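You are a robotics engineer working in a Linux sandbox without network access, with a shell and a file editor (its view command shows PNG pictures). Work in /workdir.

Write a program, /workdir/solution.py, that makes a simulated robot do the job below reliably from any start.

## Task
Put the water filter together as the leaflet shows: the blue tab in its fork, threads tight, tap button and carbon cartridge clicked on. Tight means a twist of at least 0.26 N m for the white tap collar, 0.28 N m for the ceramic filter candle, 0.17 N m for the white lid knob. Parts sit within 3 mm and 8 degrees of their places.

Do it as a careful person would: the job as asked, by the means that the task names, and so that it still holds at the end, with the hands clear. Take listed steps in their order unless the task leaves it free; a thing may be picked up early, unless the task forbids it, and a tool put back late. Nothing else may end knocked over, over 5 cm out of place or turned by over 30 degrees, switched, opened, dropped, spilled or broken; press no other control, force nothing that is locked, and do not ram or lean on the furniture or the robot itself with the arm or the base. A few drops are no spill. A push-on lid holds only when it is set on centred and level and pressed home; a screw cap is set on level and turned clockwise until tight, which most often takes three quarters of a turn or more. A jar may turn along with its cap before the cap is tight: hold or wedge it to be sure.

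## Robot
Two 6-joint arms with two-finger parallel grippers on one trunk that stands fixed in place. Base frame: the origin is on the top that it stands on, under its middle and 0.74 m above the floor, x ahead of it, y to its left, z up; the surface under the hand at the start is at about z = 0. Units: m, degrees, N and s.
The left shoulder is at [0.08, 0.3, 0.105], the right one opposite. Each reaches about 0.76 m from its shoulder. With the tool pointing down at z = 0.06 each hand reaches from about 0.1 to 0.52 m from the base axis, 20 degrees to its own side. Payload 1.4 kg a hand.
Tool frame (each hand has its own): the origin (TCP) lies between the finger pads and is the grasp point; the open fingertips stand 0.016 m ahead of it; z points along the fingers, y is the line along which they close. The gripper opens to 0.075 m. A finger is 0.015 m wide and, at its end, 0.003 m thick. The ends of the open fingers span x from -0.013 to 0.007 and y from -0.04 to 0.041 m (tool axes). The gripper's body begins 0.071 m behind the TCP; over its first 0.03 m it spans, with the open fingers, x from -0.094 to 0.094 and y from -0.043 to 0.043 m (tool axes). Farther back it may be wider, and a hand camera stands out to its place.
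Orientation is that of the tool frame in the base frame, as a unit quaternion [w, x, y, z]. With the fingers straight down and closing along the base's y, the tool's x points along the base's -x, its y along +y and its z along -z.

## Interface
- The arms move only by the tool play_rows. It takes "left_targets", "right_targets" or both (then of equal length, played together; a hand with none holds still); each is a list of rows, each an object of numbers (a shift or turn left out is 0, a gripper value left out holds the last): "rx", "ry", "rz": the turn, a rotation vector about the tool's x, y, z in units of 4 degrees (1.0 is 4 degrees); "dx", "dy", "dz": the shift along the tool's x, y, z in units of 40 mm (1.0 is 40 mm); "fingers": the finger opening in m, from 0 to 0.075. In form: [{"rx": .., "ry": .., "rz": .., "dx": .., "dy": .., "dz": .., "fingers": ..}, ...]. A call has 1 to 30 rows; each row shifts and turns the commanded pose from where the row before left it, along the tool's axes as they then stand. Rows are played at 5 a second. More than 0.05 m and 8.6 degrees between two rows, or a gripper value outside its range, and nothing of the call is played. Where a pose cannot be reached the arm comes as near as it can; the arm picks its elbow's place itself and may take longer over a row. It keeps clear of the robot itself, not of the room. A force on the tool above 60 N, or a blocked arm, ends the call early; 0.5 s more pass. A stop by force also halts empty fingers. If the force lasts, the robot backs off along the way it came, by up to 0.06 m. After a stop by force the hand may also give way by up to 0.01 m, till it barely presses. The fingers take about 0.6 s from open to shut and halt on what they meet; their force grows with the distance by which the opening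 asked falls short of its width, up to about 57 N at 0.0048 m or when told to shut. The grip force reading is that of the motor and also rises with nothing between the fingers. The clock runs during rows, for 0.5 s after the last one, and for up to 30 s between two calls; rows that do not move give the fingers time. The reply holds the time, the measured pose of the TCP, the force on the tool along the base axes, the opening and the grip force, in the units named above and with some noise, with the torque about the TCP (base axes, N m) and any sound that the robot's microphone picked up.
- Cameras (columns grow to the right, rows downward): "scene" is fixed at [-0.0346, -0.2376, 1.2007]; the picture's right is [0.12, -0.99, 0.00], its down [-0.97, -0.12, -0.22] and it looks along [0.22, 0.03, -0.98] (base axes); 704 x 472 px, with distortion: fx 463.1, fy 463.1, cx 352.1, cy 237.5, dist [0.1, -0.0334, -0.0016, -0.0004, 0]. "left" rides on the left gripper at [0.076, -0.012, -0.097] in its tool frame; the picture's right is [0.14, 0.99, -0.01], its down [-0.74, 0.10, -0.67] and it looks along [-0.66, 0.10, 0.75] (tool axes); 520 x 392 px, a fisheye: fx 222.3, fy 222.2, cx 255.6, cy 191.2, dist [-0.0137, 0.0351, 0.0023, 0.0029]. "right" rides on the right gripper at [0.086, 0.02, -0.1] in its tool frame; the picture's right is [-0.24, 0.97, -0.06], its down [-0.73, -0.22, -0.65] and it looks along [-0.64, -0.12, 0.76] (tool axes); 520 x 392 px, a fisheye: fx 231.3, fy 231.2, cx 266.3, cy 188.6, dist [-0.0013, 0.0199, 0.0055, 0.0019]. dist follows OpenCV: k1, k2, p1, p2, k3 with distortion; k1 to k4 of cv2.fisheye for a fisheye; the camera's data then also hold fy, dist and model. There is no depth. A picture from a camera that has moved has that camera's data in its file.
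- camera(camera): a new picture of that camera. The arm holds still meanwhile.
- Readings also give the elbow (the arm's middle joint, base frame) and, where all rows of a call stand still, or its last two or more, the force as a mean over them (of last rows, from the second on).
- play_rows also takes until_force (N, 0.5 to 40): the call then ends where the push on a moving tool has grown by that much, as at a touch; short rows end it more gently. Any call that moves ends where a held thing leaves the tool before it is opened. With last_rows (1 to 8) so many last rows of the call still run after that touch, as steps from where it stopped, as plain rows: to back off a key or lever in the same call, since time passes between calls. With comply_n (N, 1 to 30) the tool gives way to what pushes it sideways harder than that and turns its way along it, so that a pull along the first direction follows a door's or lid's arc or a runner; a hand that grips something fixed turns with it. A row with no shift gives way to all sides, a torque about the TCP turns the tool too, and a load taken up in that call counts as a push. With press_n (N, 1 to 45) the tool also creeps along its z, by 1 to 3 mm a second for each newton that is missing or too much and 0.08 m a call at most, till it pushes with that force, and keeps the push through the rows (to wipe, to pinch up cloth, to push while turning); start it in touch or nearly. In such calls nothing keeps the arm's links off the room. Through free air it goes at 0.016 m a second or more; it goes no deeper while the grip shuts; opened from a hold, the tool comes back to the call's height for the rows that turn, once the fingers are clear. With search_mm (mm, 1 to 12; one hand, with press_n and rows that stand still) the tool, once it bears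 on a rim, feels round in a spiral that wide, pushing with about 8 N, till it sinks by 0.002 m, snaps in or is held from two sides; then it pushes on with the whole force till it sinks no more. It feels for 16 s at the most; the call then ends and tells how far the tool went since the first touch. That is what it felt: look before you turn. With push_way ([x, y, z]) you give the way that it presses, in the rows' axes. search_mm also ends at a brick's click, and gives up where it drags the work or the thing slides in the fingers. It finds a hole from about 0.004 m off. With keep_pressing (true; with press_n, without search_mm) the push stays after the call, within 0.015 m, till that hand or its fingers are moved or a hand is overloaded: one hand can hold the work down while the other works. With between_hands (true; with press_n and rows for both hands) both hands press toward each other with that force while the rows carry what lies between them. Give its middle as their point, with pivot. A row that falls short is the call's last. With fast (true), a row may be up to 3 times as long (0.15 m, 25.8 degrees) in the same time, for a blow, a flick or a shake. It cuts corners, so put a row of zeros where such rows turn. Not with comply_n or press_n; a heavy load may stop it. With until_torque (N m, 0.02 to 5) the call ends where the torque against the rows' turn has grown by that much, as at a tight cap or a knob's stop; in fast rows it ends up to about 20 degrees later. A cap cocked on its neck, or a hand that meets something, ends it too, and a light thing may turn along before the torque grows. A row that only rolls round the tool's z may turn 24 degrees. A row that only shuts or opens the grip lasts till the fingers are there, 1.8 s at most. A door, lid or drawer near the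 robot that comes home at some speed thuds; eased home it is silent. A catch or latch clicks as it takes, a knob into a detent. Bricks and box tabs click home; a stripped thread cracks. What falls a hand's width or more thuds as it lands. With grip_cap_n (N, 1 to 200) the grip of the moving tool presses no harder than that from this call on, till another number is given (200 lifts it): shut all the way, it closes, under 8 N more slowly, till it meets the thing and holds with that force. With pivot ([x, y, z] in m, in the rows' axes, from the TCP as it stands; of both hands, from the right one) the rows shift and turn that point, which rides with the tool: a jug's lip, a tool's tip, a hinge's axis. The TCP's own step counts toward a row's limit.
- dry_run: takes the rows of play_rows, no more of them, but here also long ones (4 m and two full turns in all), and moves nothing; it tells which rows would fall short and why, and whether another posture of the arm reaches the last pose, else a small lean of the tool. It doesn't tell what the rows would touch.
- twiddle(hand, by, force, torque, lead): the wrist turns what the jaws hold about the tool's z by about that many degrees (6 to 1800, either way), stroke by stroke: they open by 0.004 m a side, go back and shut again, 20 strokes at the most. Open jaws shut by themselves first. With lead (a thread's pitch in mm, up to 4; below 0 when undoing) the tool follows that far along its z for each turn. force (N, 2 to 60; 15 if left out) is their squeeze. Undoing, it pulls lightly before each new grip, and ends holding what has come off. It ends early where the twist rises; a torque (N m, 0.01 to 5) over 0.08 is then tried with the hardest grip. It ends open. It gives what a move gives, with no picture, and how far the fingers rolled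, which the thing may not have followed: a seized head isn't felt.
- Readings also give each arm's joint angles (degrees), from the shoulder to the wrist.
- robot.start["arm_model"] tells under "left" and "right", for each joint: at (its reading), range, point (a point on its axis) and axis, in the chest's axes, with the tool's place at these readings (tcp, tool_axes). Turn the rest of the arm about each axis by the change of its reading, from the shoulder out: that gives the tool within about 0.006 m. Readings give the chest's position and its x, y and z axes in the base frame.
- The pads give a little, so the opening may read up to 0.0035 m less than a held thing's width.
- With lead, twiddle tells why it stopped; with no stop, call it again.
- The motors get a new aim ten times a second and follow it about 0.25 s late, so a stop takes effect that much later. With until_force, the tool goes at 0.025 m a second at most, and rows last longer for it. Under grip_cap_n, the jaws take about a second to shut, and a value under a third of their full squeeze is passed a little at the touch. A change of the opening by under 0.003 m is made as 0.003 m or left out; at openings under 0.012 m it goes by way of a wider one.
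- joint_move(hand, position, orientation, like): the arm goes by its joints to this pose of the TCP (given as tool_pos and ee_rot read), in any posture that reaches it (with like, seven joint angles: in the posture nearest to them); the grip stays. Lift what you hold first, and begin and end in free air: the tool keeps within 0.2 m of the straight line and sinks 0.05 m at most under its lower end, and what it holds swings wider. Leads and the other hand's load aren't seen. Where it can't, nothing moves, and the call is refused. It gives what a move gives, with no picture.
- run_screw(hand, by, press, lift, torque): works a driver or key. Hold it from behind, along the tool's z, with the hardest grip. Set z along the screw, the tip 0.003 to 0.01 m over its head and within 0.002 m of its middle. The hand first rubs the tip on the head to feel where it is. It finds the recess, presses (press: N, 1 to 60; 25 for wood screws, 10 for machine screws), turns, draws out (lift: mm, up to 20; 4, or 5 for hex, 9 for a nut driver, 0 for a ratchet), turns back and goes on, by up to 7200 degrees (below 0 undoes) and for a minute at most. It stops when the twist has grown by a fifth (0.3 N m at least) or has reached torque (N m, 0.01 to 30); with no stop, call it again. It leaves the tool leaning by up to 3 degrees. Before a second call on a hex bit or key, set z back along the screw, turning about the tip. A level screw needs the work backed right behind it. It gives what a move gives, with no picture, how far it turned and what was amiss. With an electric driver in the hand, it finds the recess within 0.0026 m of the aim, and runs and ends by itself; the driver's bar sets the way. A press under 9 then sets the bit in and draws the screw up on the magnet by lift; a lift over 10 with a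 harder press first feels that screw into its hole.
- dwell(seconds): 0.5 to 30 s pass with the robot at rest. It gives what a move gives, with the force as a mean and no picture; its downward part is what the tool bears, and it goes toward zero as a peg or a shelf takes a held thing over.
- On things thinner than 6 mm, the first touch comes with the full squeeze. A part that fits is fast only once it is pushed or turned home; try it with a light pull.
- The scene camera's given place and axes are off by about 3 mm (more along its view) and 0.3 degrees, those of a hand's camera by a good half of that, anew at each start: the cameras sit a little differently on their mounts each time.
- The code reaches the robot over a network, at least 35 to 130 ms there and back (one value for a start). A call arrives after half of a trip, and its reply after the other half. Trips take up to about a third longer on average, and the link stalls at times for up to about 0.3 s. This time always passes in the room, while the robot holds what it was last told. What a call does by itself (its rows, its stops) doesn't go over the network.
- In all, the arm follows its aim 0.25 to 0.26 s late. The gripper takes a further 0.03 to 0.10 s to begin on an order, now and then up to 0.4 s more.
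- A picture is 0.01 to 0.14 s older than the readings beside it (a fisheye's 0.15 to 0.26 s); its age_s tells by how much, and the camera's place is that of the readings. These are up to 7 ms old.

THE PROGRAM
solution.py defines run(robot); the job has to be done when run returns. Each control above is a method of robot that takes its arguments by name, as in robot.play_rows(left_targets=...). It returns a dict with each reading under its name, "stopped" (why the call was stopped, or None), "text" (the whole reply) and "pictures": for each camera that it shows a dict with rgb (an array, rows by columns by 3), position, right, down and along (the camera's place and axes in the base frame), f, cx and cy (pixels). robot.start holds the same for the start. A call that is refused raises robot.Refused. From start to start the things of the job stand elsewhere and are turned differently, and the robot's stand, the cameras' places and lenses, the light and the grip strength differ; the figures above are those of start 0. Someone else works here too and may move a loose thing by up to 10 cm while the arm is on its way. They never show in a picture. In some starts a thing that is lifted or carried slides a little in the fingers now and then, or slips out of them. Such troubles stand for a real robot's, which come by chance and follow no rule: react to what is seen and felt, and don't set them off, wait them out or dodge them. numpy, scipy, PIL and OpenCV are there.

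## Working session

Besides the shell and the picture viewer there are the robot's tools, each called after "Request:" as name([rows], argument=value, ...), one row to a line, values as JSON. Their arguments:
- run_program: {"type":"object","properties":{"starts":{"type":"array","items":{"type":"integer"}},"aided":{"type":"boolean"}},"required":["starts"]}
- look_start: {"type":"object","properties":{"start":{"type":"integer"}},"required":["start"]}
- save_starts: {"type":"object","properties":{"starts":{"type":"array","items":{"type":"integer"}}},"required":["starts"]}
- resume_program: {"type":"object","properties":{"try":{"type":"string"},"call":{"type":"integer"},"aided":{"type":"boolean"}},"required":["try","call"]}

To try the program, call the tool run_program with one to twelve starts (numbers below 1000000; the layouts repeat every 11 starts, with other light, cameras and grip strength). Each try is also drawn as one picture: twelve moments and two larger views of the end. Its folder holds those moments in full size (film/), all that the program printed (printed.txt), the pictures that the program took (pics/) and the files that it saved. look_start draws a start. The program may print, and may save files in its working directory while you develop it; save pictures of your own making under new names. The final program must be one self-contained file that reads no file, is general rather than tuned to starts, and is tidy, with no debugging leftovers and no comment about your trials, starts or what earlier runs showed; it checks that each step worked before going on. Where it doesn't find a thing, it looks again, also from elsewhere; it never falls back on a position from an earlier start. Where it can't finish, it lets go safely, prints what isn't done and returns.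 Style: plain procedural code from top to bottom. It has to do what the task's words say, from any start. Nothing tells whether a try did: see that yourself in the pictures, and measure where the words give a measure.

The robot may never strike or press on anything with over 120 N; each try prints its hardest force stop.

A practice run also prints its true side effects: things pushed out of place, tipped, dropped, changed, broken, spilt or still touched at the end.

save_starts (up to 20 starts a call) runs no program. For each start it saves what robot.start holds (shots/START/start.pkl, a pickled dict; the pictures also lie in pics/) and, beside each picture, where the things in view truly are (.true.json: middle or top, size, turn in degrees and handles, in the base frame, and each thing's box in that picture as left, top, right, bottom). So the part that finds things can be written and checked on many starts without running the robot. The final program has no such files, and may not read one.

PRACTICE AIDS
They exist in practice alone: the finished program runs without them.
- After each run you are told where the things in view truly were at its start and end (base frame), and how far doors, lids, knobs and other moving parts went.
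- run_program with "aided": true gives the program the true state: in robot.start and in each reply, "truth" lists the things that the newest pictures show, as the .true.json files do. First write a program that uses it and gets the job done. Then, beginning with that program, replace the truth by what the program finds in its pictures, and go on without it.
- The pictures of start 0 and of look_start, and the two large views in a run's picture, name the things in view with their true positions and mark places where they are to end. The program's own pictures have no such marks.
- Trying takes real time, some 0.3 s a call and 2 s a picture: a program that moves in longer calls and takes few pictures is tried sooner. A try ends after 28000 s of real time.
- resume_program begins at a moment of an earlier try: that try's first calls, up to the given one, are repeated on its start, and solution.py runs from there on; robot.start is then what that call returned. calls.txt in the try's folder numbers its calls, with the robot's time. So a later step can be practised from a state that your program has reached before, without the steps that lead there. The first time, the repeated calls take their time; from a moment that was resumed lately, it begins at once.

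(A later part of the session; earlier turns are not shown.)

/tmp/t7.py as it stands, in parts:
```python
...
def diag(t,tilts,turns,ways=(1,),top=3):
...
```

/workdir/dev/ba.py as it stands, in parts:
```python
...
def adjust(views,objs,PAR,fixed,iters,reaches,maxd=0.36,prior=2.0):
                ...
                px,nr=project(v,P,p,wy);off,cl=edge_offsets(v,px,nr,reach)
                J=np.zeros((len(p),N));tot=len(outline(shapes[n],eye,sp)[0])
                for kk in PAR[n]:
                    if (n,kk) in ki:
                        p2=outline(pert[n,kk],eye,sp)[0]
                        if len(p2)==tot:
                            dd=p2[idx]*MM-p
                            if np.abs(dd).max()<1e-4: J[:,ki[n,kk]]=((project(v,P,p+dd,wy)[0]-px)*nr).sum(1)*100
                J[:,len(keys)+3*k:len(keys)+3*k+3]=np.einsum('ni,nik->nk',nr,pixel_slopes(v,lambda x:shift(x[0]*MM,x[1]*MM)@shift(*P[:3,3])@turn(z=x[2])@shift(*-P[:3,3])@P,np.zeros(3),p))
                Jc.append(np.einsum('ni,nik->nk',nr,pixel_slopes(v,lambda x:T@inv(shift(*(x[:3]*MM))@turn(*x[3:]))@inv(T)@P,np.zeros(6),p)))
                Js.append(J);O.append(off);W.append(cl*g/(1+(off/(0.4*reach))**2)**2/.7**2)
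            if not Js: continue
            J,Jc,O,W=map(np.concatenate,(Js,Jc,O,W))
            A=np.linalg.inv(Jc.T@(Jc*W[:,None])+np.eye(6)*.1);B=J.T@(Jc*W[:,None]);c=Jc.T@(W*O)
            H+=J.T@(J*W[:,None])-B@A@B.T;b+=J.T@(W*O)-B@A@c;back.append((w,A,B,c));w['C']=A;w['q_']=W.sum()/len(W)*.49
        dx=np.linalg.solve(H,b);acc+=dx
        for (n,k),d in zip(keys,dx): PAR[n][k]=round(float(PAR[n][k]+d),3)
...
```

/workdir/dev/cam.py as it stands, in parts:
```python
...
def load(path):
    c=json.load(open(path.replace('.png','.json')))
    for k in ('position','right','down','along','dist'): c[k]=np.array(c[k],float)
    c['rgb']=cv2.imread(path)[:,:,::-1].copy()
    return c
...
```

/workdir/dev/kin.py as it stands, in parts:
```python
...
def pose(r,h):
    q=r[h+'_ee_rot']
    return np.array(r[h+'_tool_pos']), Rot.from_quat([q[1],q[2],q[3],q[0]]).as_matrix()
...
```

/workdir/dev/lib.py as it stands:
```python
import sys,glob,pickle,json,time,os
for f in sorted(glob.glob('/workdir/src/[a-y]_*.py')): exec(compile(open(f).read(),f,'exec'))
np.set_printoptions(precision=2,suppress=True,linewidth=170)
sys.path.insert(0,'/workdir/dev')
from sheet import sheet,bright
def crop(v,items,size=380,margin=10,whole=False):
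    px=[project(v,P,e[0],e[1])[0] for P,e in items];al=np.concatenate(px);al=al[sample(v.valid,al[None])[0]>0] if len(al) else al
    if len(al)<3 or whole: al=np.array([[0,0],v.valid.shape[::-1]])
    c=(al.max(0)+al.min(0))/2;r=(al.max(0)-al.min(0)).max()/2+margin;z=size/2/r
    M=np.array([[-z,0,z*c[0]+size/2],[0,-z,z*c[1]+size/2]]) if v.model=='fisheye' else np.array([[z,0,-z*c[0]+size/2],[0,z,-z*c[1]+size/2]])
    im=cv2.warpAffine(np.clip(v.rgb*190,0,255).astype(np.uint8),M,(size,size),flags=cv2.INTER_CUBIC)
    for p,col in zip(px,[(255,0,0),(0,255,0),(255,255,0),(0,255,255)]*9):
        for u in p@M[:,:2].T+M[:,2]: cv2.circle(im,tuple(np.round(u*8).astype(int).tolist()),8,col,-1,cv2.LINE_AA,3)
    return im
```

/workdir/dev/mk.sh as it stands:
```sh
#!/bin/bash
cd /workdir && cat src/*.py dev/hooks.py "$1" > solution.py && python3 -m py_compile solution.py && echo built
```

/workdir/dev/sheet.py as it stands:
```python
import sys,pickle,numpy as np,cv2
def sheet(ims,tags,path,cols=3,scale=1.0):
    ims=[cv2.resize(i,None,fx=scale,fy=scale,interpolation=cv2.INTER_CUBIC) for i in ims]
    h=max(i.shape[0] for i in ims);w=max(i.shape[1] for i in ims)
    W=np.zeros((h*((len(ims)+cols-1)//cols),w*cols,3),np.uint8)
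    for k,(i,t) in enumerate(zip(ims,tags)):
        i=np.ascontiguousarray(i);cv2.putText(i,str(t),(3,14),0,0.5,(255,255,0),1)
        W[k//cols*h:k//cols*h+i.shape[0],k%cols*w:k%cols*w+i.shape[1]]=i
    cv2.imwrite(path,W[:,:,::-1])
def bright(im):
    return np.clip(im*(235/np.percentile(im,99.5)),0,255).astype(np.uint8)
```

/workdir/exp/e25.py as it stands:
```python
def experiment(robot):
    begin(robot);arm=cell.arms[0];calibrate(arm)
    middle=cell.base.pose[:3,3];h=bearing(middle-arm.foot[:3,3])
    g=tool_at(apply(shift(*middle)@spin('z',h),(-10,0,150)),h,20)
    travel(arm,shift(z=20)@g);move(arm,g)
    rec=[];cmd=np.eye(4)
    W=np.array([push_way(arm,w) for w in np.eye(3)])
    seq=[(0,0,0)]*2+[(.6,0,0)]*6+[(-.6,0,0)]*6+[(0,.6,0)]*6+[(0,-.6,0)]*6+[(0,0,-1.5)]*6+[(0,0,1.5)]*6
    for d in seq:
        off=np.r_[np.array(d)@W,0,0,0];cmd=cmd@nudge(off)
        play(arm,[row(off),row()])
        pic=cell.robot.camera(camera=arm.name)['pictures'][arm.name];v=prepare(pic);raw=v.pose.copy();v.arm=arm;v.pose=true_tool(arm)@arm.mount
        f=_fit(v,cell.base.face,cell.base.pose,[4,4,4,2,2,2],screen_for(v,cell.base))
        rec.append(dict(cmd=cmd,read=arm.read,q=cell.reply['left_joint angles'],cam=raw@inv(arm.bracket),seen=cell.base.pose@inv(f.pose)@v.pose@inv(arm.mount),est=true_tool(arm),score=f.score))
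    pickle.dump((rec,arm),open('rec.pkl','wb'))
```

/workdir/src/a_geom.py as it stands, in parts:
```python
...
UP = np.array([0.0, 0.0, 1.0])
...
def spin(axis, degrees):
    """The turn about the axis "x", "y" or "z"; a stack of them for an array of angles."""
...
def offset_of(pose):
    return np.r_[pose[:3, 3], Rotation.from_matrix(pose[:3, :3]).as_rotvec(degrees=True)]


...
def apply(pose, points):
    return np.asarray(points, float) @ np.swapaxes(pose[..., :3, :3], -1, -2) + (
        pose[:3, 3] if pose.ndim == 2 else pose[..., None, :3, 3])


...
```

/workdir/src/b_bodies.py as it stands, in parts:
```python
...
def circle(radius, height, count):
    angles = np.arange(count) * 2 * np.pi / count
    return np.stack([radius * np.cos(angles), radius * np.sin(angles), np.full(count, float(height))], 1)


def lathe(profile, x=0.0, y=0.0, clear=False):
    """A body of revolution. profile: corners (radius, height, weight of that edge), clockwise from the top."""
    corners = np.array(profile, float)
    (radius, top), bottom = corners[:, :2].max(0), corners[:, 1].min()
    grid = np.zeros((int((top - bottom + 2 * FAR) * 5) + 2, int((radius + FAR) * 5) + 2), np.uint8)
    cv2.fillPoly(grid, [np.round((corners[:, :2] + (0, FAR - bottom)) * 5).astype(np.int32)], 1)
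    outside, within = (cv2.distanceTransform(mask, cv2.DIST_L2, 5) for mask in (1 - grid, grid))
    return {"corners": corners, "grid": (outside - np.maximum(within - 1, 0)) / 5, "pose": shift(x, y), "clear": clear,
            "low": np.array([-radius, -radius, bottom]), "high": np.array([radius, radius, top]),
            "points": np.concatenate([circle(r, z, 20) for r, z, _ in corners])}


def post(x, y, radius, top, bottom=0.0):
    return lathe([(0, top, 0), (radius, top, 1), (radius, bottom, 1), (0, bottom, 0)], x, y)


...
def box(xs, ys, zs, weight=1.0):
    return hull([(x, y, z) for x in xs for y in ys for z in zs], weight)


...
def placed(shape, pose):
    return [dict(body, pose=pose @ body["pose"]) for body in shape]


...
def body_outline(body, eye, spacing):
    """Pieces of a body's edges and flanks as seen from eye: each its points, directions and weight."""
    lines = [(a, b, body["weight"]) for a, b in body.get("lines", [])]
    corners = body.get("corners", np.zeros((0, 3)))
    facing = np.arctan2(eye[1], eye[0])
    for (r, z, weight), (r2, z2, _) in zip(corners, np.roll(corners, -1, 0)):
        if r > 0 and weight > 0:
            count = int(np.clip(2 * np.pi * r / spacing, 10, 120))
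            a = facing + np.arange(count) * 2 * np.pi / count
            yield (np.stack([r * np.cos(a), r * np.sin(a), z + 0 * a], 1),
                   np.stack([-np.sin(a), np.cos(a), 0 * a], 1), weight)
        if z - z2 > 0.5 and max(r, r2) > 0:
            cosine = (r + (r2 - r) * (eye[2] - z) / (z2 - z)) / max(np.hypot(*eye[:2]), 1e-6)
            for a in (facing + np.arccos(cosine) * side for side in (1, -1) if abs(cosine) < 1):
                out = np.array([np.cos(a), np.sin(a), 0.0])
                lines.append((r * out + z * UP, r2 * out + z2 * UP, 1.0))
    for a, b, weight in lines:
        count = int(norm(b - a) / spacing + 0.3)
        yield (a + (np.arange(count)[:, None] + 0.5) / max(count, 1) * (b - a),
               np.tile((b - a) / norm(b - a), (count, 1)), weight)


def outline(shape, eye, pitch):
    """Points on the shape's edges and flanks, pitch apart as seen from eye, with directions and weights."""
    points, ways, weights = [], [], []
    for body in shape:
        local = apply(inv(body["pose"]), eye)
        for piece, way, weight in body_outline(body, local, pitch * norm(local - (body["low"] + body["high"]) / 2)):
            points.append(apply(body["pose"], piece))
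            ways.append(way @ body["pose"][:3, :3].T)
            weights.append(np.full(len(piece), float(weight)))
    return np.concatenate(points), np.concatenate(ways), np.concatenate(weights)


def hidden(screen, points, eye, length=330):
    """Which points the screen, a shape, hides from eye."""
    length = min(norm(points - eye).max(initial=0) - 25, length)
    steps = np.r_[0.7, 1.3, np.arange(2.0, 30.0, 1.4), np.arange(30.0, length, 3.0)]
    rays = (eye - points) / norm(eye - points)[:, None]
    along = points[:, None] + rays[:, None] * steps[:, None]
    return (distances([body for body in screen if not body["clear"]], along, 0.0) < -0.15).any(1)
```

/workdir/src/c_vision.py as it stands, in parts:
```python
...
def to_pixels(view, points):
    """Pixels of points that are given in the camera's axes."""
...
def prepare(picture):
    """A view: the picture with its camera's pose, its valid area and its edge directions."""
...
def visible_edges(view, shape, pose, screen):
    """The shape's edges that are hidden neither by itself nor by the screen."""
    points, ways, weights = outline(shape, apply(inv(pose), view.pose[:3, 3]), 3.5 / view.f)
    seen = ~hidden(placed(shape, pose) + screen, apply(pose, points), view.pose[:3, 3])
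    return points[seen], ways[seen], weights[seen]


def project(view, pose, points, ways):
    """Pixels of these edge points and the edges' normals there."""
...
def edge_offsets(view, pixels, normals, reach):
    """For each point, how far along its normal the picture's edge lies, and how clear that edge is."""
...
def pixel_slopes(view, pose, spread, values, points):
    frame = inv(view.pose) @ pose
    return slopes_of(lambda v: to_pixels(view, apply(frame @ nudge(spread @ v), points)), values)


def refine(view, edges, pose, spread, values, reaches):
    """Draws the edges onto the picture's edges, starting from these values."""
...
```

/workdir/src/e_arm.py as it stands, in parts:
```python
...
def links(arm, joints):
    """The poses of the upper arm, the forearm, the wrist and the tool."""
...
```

```bash
cd /workdir && sed -i 's/(-10,0,150)),h,20)/(-20,0,150)),h,30)/' exp/e25.py && dev/mk.sh exp/e25.py
```

```text
built
```

Request:
run_program(starts=[1])

```text
start 1: the program ran to its end; ended at 105 s after 94 calls; force stops 0; side effects: none; picture: runs/032_start1/film.png
truly, at the start (base frame, m): filter base middle [0.375, -0.085, 0.055], turned -92.0 degrees; red tap seal middle [0.402, -0.522, -0.007], turned -153.0 degrees; tap spindle middle [0.152, 0.049, 0.021], turned 112.0 degrees; mineral stone cartridge middle [0.315, 0.079, 0.011], turned -59.0 degrees; candle deck middle [0.494, 0.333, 0.013], turned -74.0 degrees; black rubber washer middle [0.318, -0.426, -0.007], turned -156.0 degrees; blue mesh sleeve middle [0.539, 0.001, 0.025], turned -160.0 degrees; black rubber washer middle [0.121, 0.121, -0.007], turned 76.0 degrees; blue mesh sleeve middle [0.228, -0.465, 0.025], turned 158.0 degrees; black rubber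 washer middle [0.189, -0.243, -0.007], turned 2.0 degrees; blue mesh sleeve middle [0.496, -0.498, 0.025], turned 3.0 degrees; clear upper tank middle [0.477, 0.133, 0.049], turned -70.0 degrees; blue filter lid middle [0.481, -0.332, 0.014], turned -141.0 degrees; white tap collar middle [0.118, 0.215, 0.001], turned 51.0 degrees; blue tap button middle [0.26, 0.262, 0.0], turned -105.0 degrees; black carbon cartridge middle [0.263, 0.35, 0.005], turned 139.0 degrees
truly, at the end (base frame, m): filter base middle [0.375, -0.085, 0.055], turned -92.0 degrees; red tap seal middle [0.402, -0.522, -0.007], turned -153.0 degrees; tap spindle middle [0.152, 0.049, 0.021], turned 112.0 degrees; mineral stone cartridge middle [0.315, 0.079, 0.011], turned -59.0 degrees; candle deck middle [0.494, 0.333, 0.013], turned -74.0 degrees; black rubber washer middle [0.318, -0.426, -0.007], turned -156.0 degrees; blue mesh sleeve middle [0.539, 0.001, 0.025], turned -160.0 degrees; black rubber washer middle [0.121, 0.121, -0.007], turned 76.0 degrees; blue mesh sleeve middle [0.228, -0.465, 0.025], turned 158.0 degrees; black rubber washer middle [0.189, -0.243, -0.007], turned 2.0 degrees; blue mesh sleeve middle [0.496, -0.498, 0.025], turned 3.0 degrees; clear upper tank middle [0.477, 0.133, 0.049], turned -70.0 degrees; blue filter lid middle [0.481, -0.332, 0.014], turned -141.0 degrees; white tap collar middle [0.118, 0.215, 0.001], turned 51.0 degrees; black carbon cartridge middle [0.263, 0.35, 0.005], turned 139.0 degrees; ceramic filter candle middle [0.154, -0.406, 0.009], turned -76.0 degrees
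```

```bash
cd /workdir && cat > /tmp/a.py <<'E'
exec(open('/workdir/dev/lib.py').read())
rec,arm=pickle.load(open('runs/032_start1/rec.pkl','rb'))
def fk(q):
    q=np.array(q);return links(arm,q[[0,1,3,4,5,6]])[3]
r0=rec[0];W=np.full((900,1500,3),255,np.uint8)
ser={'cmd':([r0['read']@r['cmd'] for r in rec],(160,160,160)),'read':([r['read'] for r in rec],(0,0,255)),'q':([fk(r['q']) for r in rec],(0,160,0)),'cam':([r['cam'] for r in rec],(255,0,0)),'seen':([r['seen'] for r in rec],(0,0,0))}
for n,(T,c) in ser.items():
    a=np.array([np.r_[(t-T[0])[:3,3],offset_of(t@inv(T[0]))[3:]] for t in T]);b=np.array([np.r_[(t-ser['cmd'][0][0])[:3,3],0,0,0] for t in ser['cmd'][0]]);a-=(a-b).mean(0)
    print(n,(a-b).std(0))
    for j in range(6):
        p=np.stack([j%3*500+10+np.arange(len(a))*12.5,j//3*450+[330,330,60,225,225,225][j]-a[:,j]*[60,60,35,300,300,300][j]],1).astype(np.int32);cv2.polylines(W,[p],False,c,1,cv2.LINE_AA)
cv2.imwrite('/tmp/z.png',W);print([r['read'][:3,3].tolist() for r in rec[:3]],rec[0]['q'],rec[0]['score'])
E
python3 /tmp/a.py
```

```text
cmd [0. 0. 0. 0. 0. 0.]
read [0.4  0.59 0.83 0.14 0.15 0.1 ]
q [0.44 0.63 0.94 0.15 0.13 0.06]
cam [0.42 0.58 0.86 0.14 0.13 0.07]
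seen [0.75 0.89 1.01 0.16 0.16 0.06]
[[388.90000000000003, -57.3, 144.9], [388.90000000000003, -57.3, 144.9], [389.5, -58.3, 145.7]] [46.7, 32.8, 0.0, 59.6, 59.2, 88.0, -0.2] 0.6369144863740661
```

View /tmp/z.png

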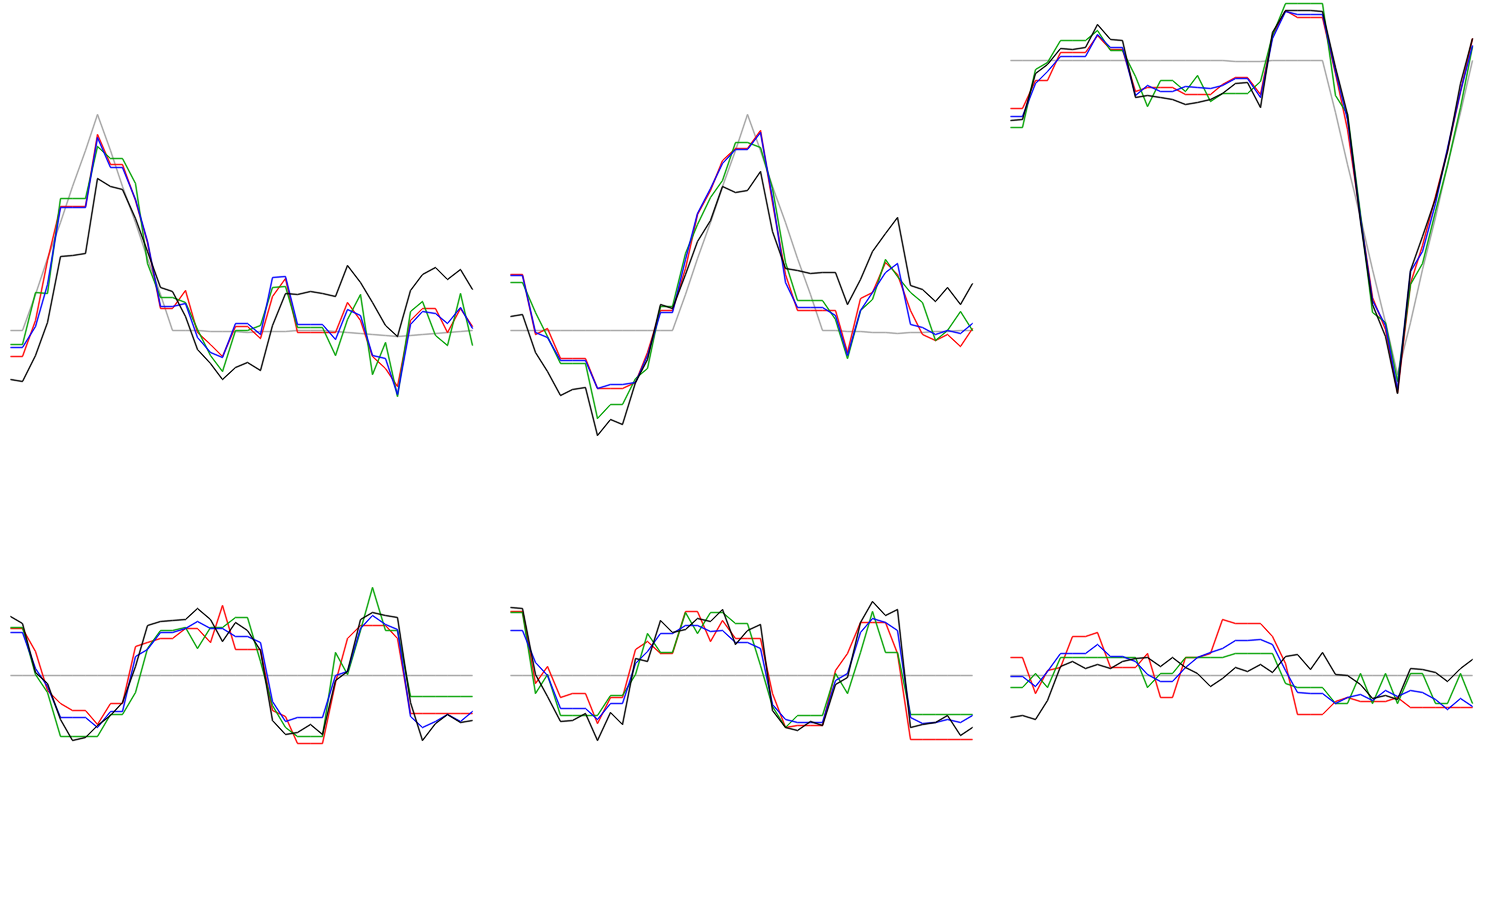

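```bash
cd /workdir && python3 - <<'E'
def sub(path,old,new,cnt=1):
    s=open(path).read(); assert old in s,(path,old); open(path,'w').write(s.replace(old,new,cnt))
sub('src/b_bodies.py','''    for (r, z, weight), (r2, z2, _) in zip(corners, np.roll(corners, -1, 0)):
        if r > 0 and weight > 0:
            count = int(np.clip(2 * np.pi * r / spacing, 10, 120))
            a = facing + np.arange(count) * 2 * np.pi / count
            yield (np.stack([r * np.cos(a), r * np.sin(a), z + 0 * a], 1),
                   np.stack([-np.sin(a), np.cos(a), 0 * a], 1), weight)
''','''    for (r0, z0, _), (r, z, weight), (r2, z2, _) in zip(np.roll(corners, 1, 0), corners, np.roll(corners, -1, 0)):
        if r > 0:
            out = apply(spin("z", np.degrees(facing)), circle(1, 0, int(np.clip(2 * np.pi * r / spacing, 10, 120))))
            before, after = ((out @ eye - r) * fall + (eye[2] - z) * run for fall, run in ((z0 - z, r - r0), (z - z2, r2 - r)))
            weights = np.where(before * after < 0, 1.0, weight)
            yield (r * out + z * UP)[weights > 0], np.cross(UP, out)[weights > 0], weights[weights > 0]
''')
sub('src/b_bodies.py','''np.full(len(piece), float(weight))''','''np.ones(len(piece)) * weight''')
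sub('src/b_bodies.py','''    """A body of revolution. profile: corners (radius, height, weight of that edge), clockwise from the top."""''','''    """A body of revolution. profile: its corners, clockwise from the top; each a radius, a height, and the
    weight of that edge where it shows as a crease and not as a contour."""''')
E
cat > dev/shp.py <<'E'
# parametric shapes for the bundle adjustment
PAR=dict(
 base=dict(f=44.9,s0=28.2,s1=32,sh=51.3,Rf=84.1,Rb=88.2,r=81.5,R=84,H=119.5,d=124.4,tb=5.3,tn=10.4,th=88.7,ts=71.5,tR=14.7,t0=38,fx1=103.2,fy=16.5,fi=12,fz0=102.5,fz1=116.9,fz2=127.5,px=89.6),
 deck=dict(H=44.1,rp=8.4,h=18.8,r1=80.3,b=1.0,e1=12.6,e0=7.4,R=87,c=0.7,sr=45.2,s0=5,sh=37.7,tx=111.2,ty=10.8,t1=12,t0=9.5),
 candle=dict(H=92.8,rc=14,hs=78.3,R=18.7,s=72.5,b=15.7,Rb=18.7),
 tank=dict(r=81.5,R=84,h=116),
 lid=dict(H=46.5,r=3,hb=35.1,rb=11.5,h0=20.4,R=86.8,e1=11.9,e0=6.9),
 knob=dict(H=28.5,m=27.3,R=17.3,e1=24.8,e0=17.6,r=11.7),
 sleeve=dict(r=20.2,h=69,R=22.9,b1=62.3,b0=6),
 washer=dict(r=5.9,h=4.5,R=16.8),
)
def build(n,p):
    g=type('o',(),p)
    if n=='base': return [lathe([(0,g.f,0),(g.s0,g.f,.5),(g.s0,g.sh,1),(g.s1,g.sh,.5),(g.s1,g.f,1),(g.Rf,g.f,0),(g.Rb,0,1),(0,0,0)]),
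        lathe([(g.r,g.H,0),(g.R,g.H,0),(g.R,g.f,0),(g.r,g.f,0)],clear=True),box((-9,9),(-111,-83),(44,62),0),box((83.4,g.fx1),(-g.fy,g.fy),(g.fz0,g.fz1)),
        box((g.px,g.fx1),(g.fi,g.fy),(g.fz1,g.fz2)),box((g.px,g.fx1),(-g.fy,-g.fi),(g.fz1,g.fz2)),
        lathe([(g.tb,g.th,1),(g.tn,g.th,1),(g.tn,g.ts,.5),(g.tR,g.ts,1),(g.tR,g.t0,1),(4.5,g.t0,0),(4.5,22,.5),(0,22,0),(0,50,0),(g.tb,50,0)],0,-g.d)]
    if n=='deck': return [lathe([(0,g.H,0),(g.rp,g.H,1),(g.rp,g.h,1),(g.r1-g.b,g.h,0),(g.r1,g.h-g.b,.7),(g.r1,g.e1,.3),(g.R-g.c,g.e1,0),(g.R,g.e1-g.c,.3),(g.R,g.e0,1),(80.3,g.e0,0),(80.3,0,0),(0,0,0)]),
        box((86,g.tx),(-g.ty,g.ty),(g.t0,g.t1))]+[post(g.sr*np.cos(a),g.sr*np.sin(a),g.s0,g.sh,g.h) for a in np.radians([60,180,300])]
    if n=='candle': return [lathe([(0,g.H,0),(g.rc,g.H,1),(g.rc,g.hs,1),(g.R,g.s,0),(g.R,g.b,1),(g.Rb,0,1),(5.3,0,1),(5.3,14,0),(0,14,0)])]
    if n=='tank': return [lathe([(g.r,g.h,0),(g.R,g.h,0),(g.R,0,0),(g.r,0,0)],clear=True)]
    if n=='lid': return [lathe([(0,g.H,0),(g.r-1,g.H,1),(g.r,g.H-1,0),(g.r,g.hb,1),(g.rb,g.hb,1),(g.rb,g.h0,1),(g.R,g.e1,1),(g.R,g.e0,1),(80,g.e0,0),(80,0,0),(0,0,0)])]
    if n=='knob': return [lathe([(0,g.H,0),(10,g.m,0),(g.R,g.e1,1),(g.R,g.e0,.5),(g.r,g.e0,0),(g.r,0,1),(0,0,0)])]
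    if n=='sleeve': return [lathe([(g.r,g.h,1),(g.R,g.h,1),(g.R,g.b1,1),(g.R,g.b0,1),(g.R,0,1),(g.r,0,0)])]
    if n=='washer': return [lathe([(g.r,g.h,1),(g.R,g.h,1),(g.R,0,1),(g.r,0,1)])]
def load_pic(path):
    d=json.load(open(path[:-4]+'.json'));d['rgb']=cv2.imread(path)[:,:,::-1].copy();return d
def load_fits(run):
    F=pickle.load(open(f'/workdir/runs/{run}/fits.pkl','rb'));pics=[p for p in sorted(glob.glob(f'/workdir/runs/{run}/pics/*.png'),key=lambda p:int(os.path.basename(p).split('_')[0])) if not os.path.basename(p).startswith('000')]
    for f in F: f['path']=pics[f['pic']-1];f['run']=run;f['kinds']=sorted({b['id'][0] for b in f['shape']})
    return F
_V={}
def view_of(f):
    if f['path'] not in _V:
        if len(_V)>150: _V.clear()
        _V[f['path']]=prepare(load_pic(f['path']))
    v=SimpleNamespace(**vars(_V[f['path']]));v.pose=f['cam'];return v
def adjust(kind,F,fixed=(),sig=1.0,its=5):
    p=dict(PAR[kind]);keys=[k for k in p if k not in fixed];x0=np.array([p[k] for k in keys],float);x=x0.copy();poses=[f['found'].pose for f in F]
    for it in range(its):
        mk=lambda x:build(kind,p|dict(zip(keys,x)))
        S=mk(x);SS=[mk(x+1e-3*e) for e in np.eye(len(x))];H=np.eye(len(x))/sig**2;g=-(x-x0)/sig**2;res=[];sc=[]
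        for i,f in enumerate(F):
            v=view_of(f)
            for _ in range(2):
                r=refine(v,visible_edges(v,S,poses[i],f['screen']),poses[i],np.diag([3,3,3,2,2,2.]),np.zeros(6),(2,1.5));poses[i]=r.pose
            sc.append(r.score);Q=poses[i];eye=apply(inv(Q),v.pose[:3,3]);pt,w,wt=outline(S,eye,3.5/v.f);ok=~hidden(placed(S,Q)+f['screen'],apply(Q,pt),v.pose[:3,3])
            px,nr=project(v,Q,pt[ok],w[ok]);off,cl=edge_offsets(v,px,nr,2 if it<2 else 1.5)
            J=[]
            for s in SS:
                q=outline(s,eye,3.5/v.f)[0]
                d=((to_pixels(v,apply(inv(v.pose)@Q,q[ok]))-px)*nr).sum(1)*1e3 if len(q)==len(pt) else 0*off
                J.append(np.where(np.abs(d)<20,d,0))
            J=np.array(J).T;K=np.einsum('ni,nik->nk',nr,pixel_slopes(v,Q,np.eye(6),np.zeros(6),pt[ok]))
            t=cl*wt[ok]/(1+(off/0.7)**2)**2;t*=3/(1+t.sum()/60)
            A=K.T@(K*t[:,None])+np.eye(6)*0.05;B=J.T@(K*t[:,None])
            H+=J.T@(J*t[:,None])-B@inv(A)@B.T;g+=J.T@(t*off)-B@inv(A)@K.T@(t*off);res.append((t*off**2).sum()/t.sum())
        x=x+np.linalg.solve(H,g)*1.3;print(it,'rms',np.sqrt(np.mean(res)).round(3),'score',np.mean(sc).round(3))
    print(', '.join(f'{k}={a:.1f}({s:.1f})' for k,a,s in zip(keys,x,np.sqrt(np.diag(inv(H))))))
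    return mk(x),poses
E
cat > /tmp/b.py <<'E'
exec(open('/workdir/dev/lib.py').read());exec(open('/workdir/dev/shp.py').read())
F=load_fits('032_start1')
adjust('base',F,fixed=('R',))
E
python3 /tmp/b.py
```

```text
0 rms 0.331 score 0.632
1 rms 0.302 score 0.634
2 rms 0.293 score 0.633
3 rms 0.29 score 0.632
4 rms 0.288 score 0.631
f=44.9(0.4), s0=28.0(0.2), s1=32.5(0.2), sh=51.1(0.4), Rf=83.4(0.3), Rb=88.6(0.2), r=82.0(0.2), H=119.5(0.4), d=124.1(0.2), tb=5.4(0.3), tn=10.3(0.1), th=88.6(0.4), ts=72.0(0.5), tR=14.7(0.2), t0=38.2(0.6), fx1=103.1(0.6), fy=16.3(0.3), fi=11.9(0.4), fz0=102.2(0.4), fz1=117.2(0.5), fz2=127.2(0.4), px=89.6(0.6)
```

```bash
cd /workdir && ls && wc -l src/*.py dev/* && ls exp runs | tail -80
```

```text
__pycache__
dev
exp
old
pics
runs
shots
solution.py
src
start0
    85 src/a_geom.py
   122 src/b_bodies.py
   171 src/c_vision.py
    70 src/d_shapes.py
   117 src/e_arm.py
   183 src/f_motion.py
   137 src/g_look.py
   241 src/h_scene.py
   172 src/i_plan.py
   117 src/j_hands.py
   197 src/k_build.py
    68 src/z_run.py
    62 dev/ba.py
     7 dev/base.py
    29 dev/bundle.py
    22 dev/cam.py
   113 dev/hooks.py
    44 dev/kin.py
    14 dev/lib.py
     2 dev/mk.sh
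    34 dev/mv.py
    34 dev/par.py
    12 dev/proj.py
     7 dev/scn.py
    29 dev/shapes0.py
    11 dev/sheet.py
    60 dev/shp.py
  2160 total
exp:
common.py
e1.py
e10.py
e11.py
e12.py
e2.py
e20.py
e21.py
e22.py
e23.py
e24.py
e25.py
e3.py
e4.py
e5.py
e6.py
e7.py
e8.py
e9.py

runs:
002_start1
003_start6
004_start6
005_start6
006_start1
007_start1
008_start12
008_start23
009_start6
010_start6
011_start6
012_start6
013_start6
014_start6
015_start6
016_start6
017_start6
018_start6
019_start6
020_start6
021_start6
022_start0
022_start1
022_start10
022_start2
022_start3
022_start4
022_start5
022_start6
022_start7
022_start8
022_start9
023_start6
024_start6
025_start6
026_start6
027_start7
028_start7
029_start1
029_start2
029_start4
029_start7
030_start1
030_start4
031_start1
032_start1
```

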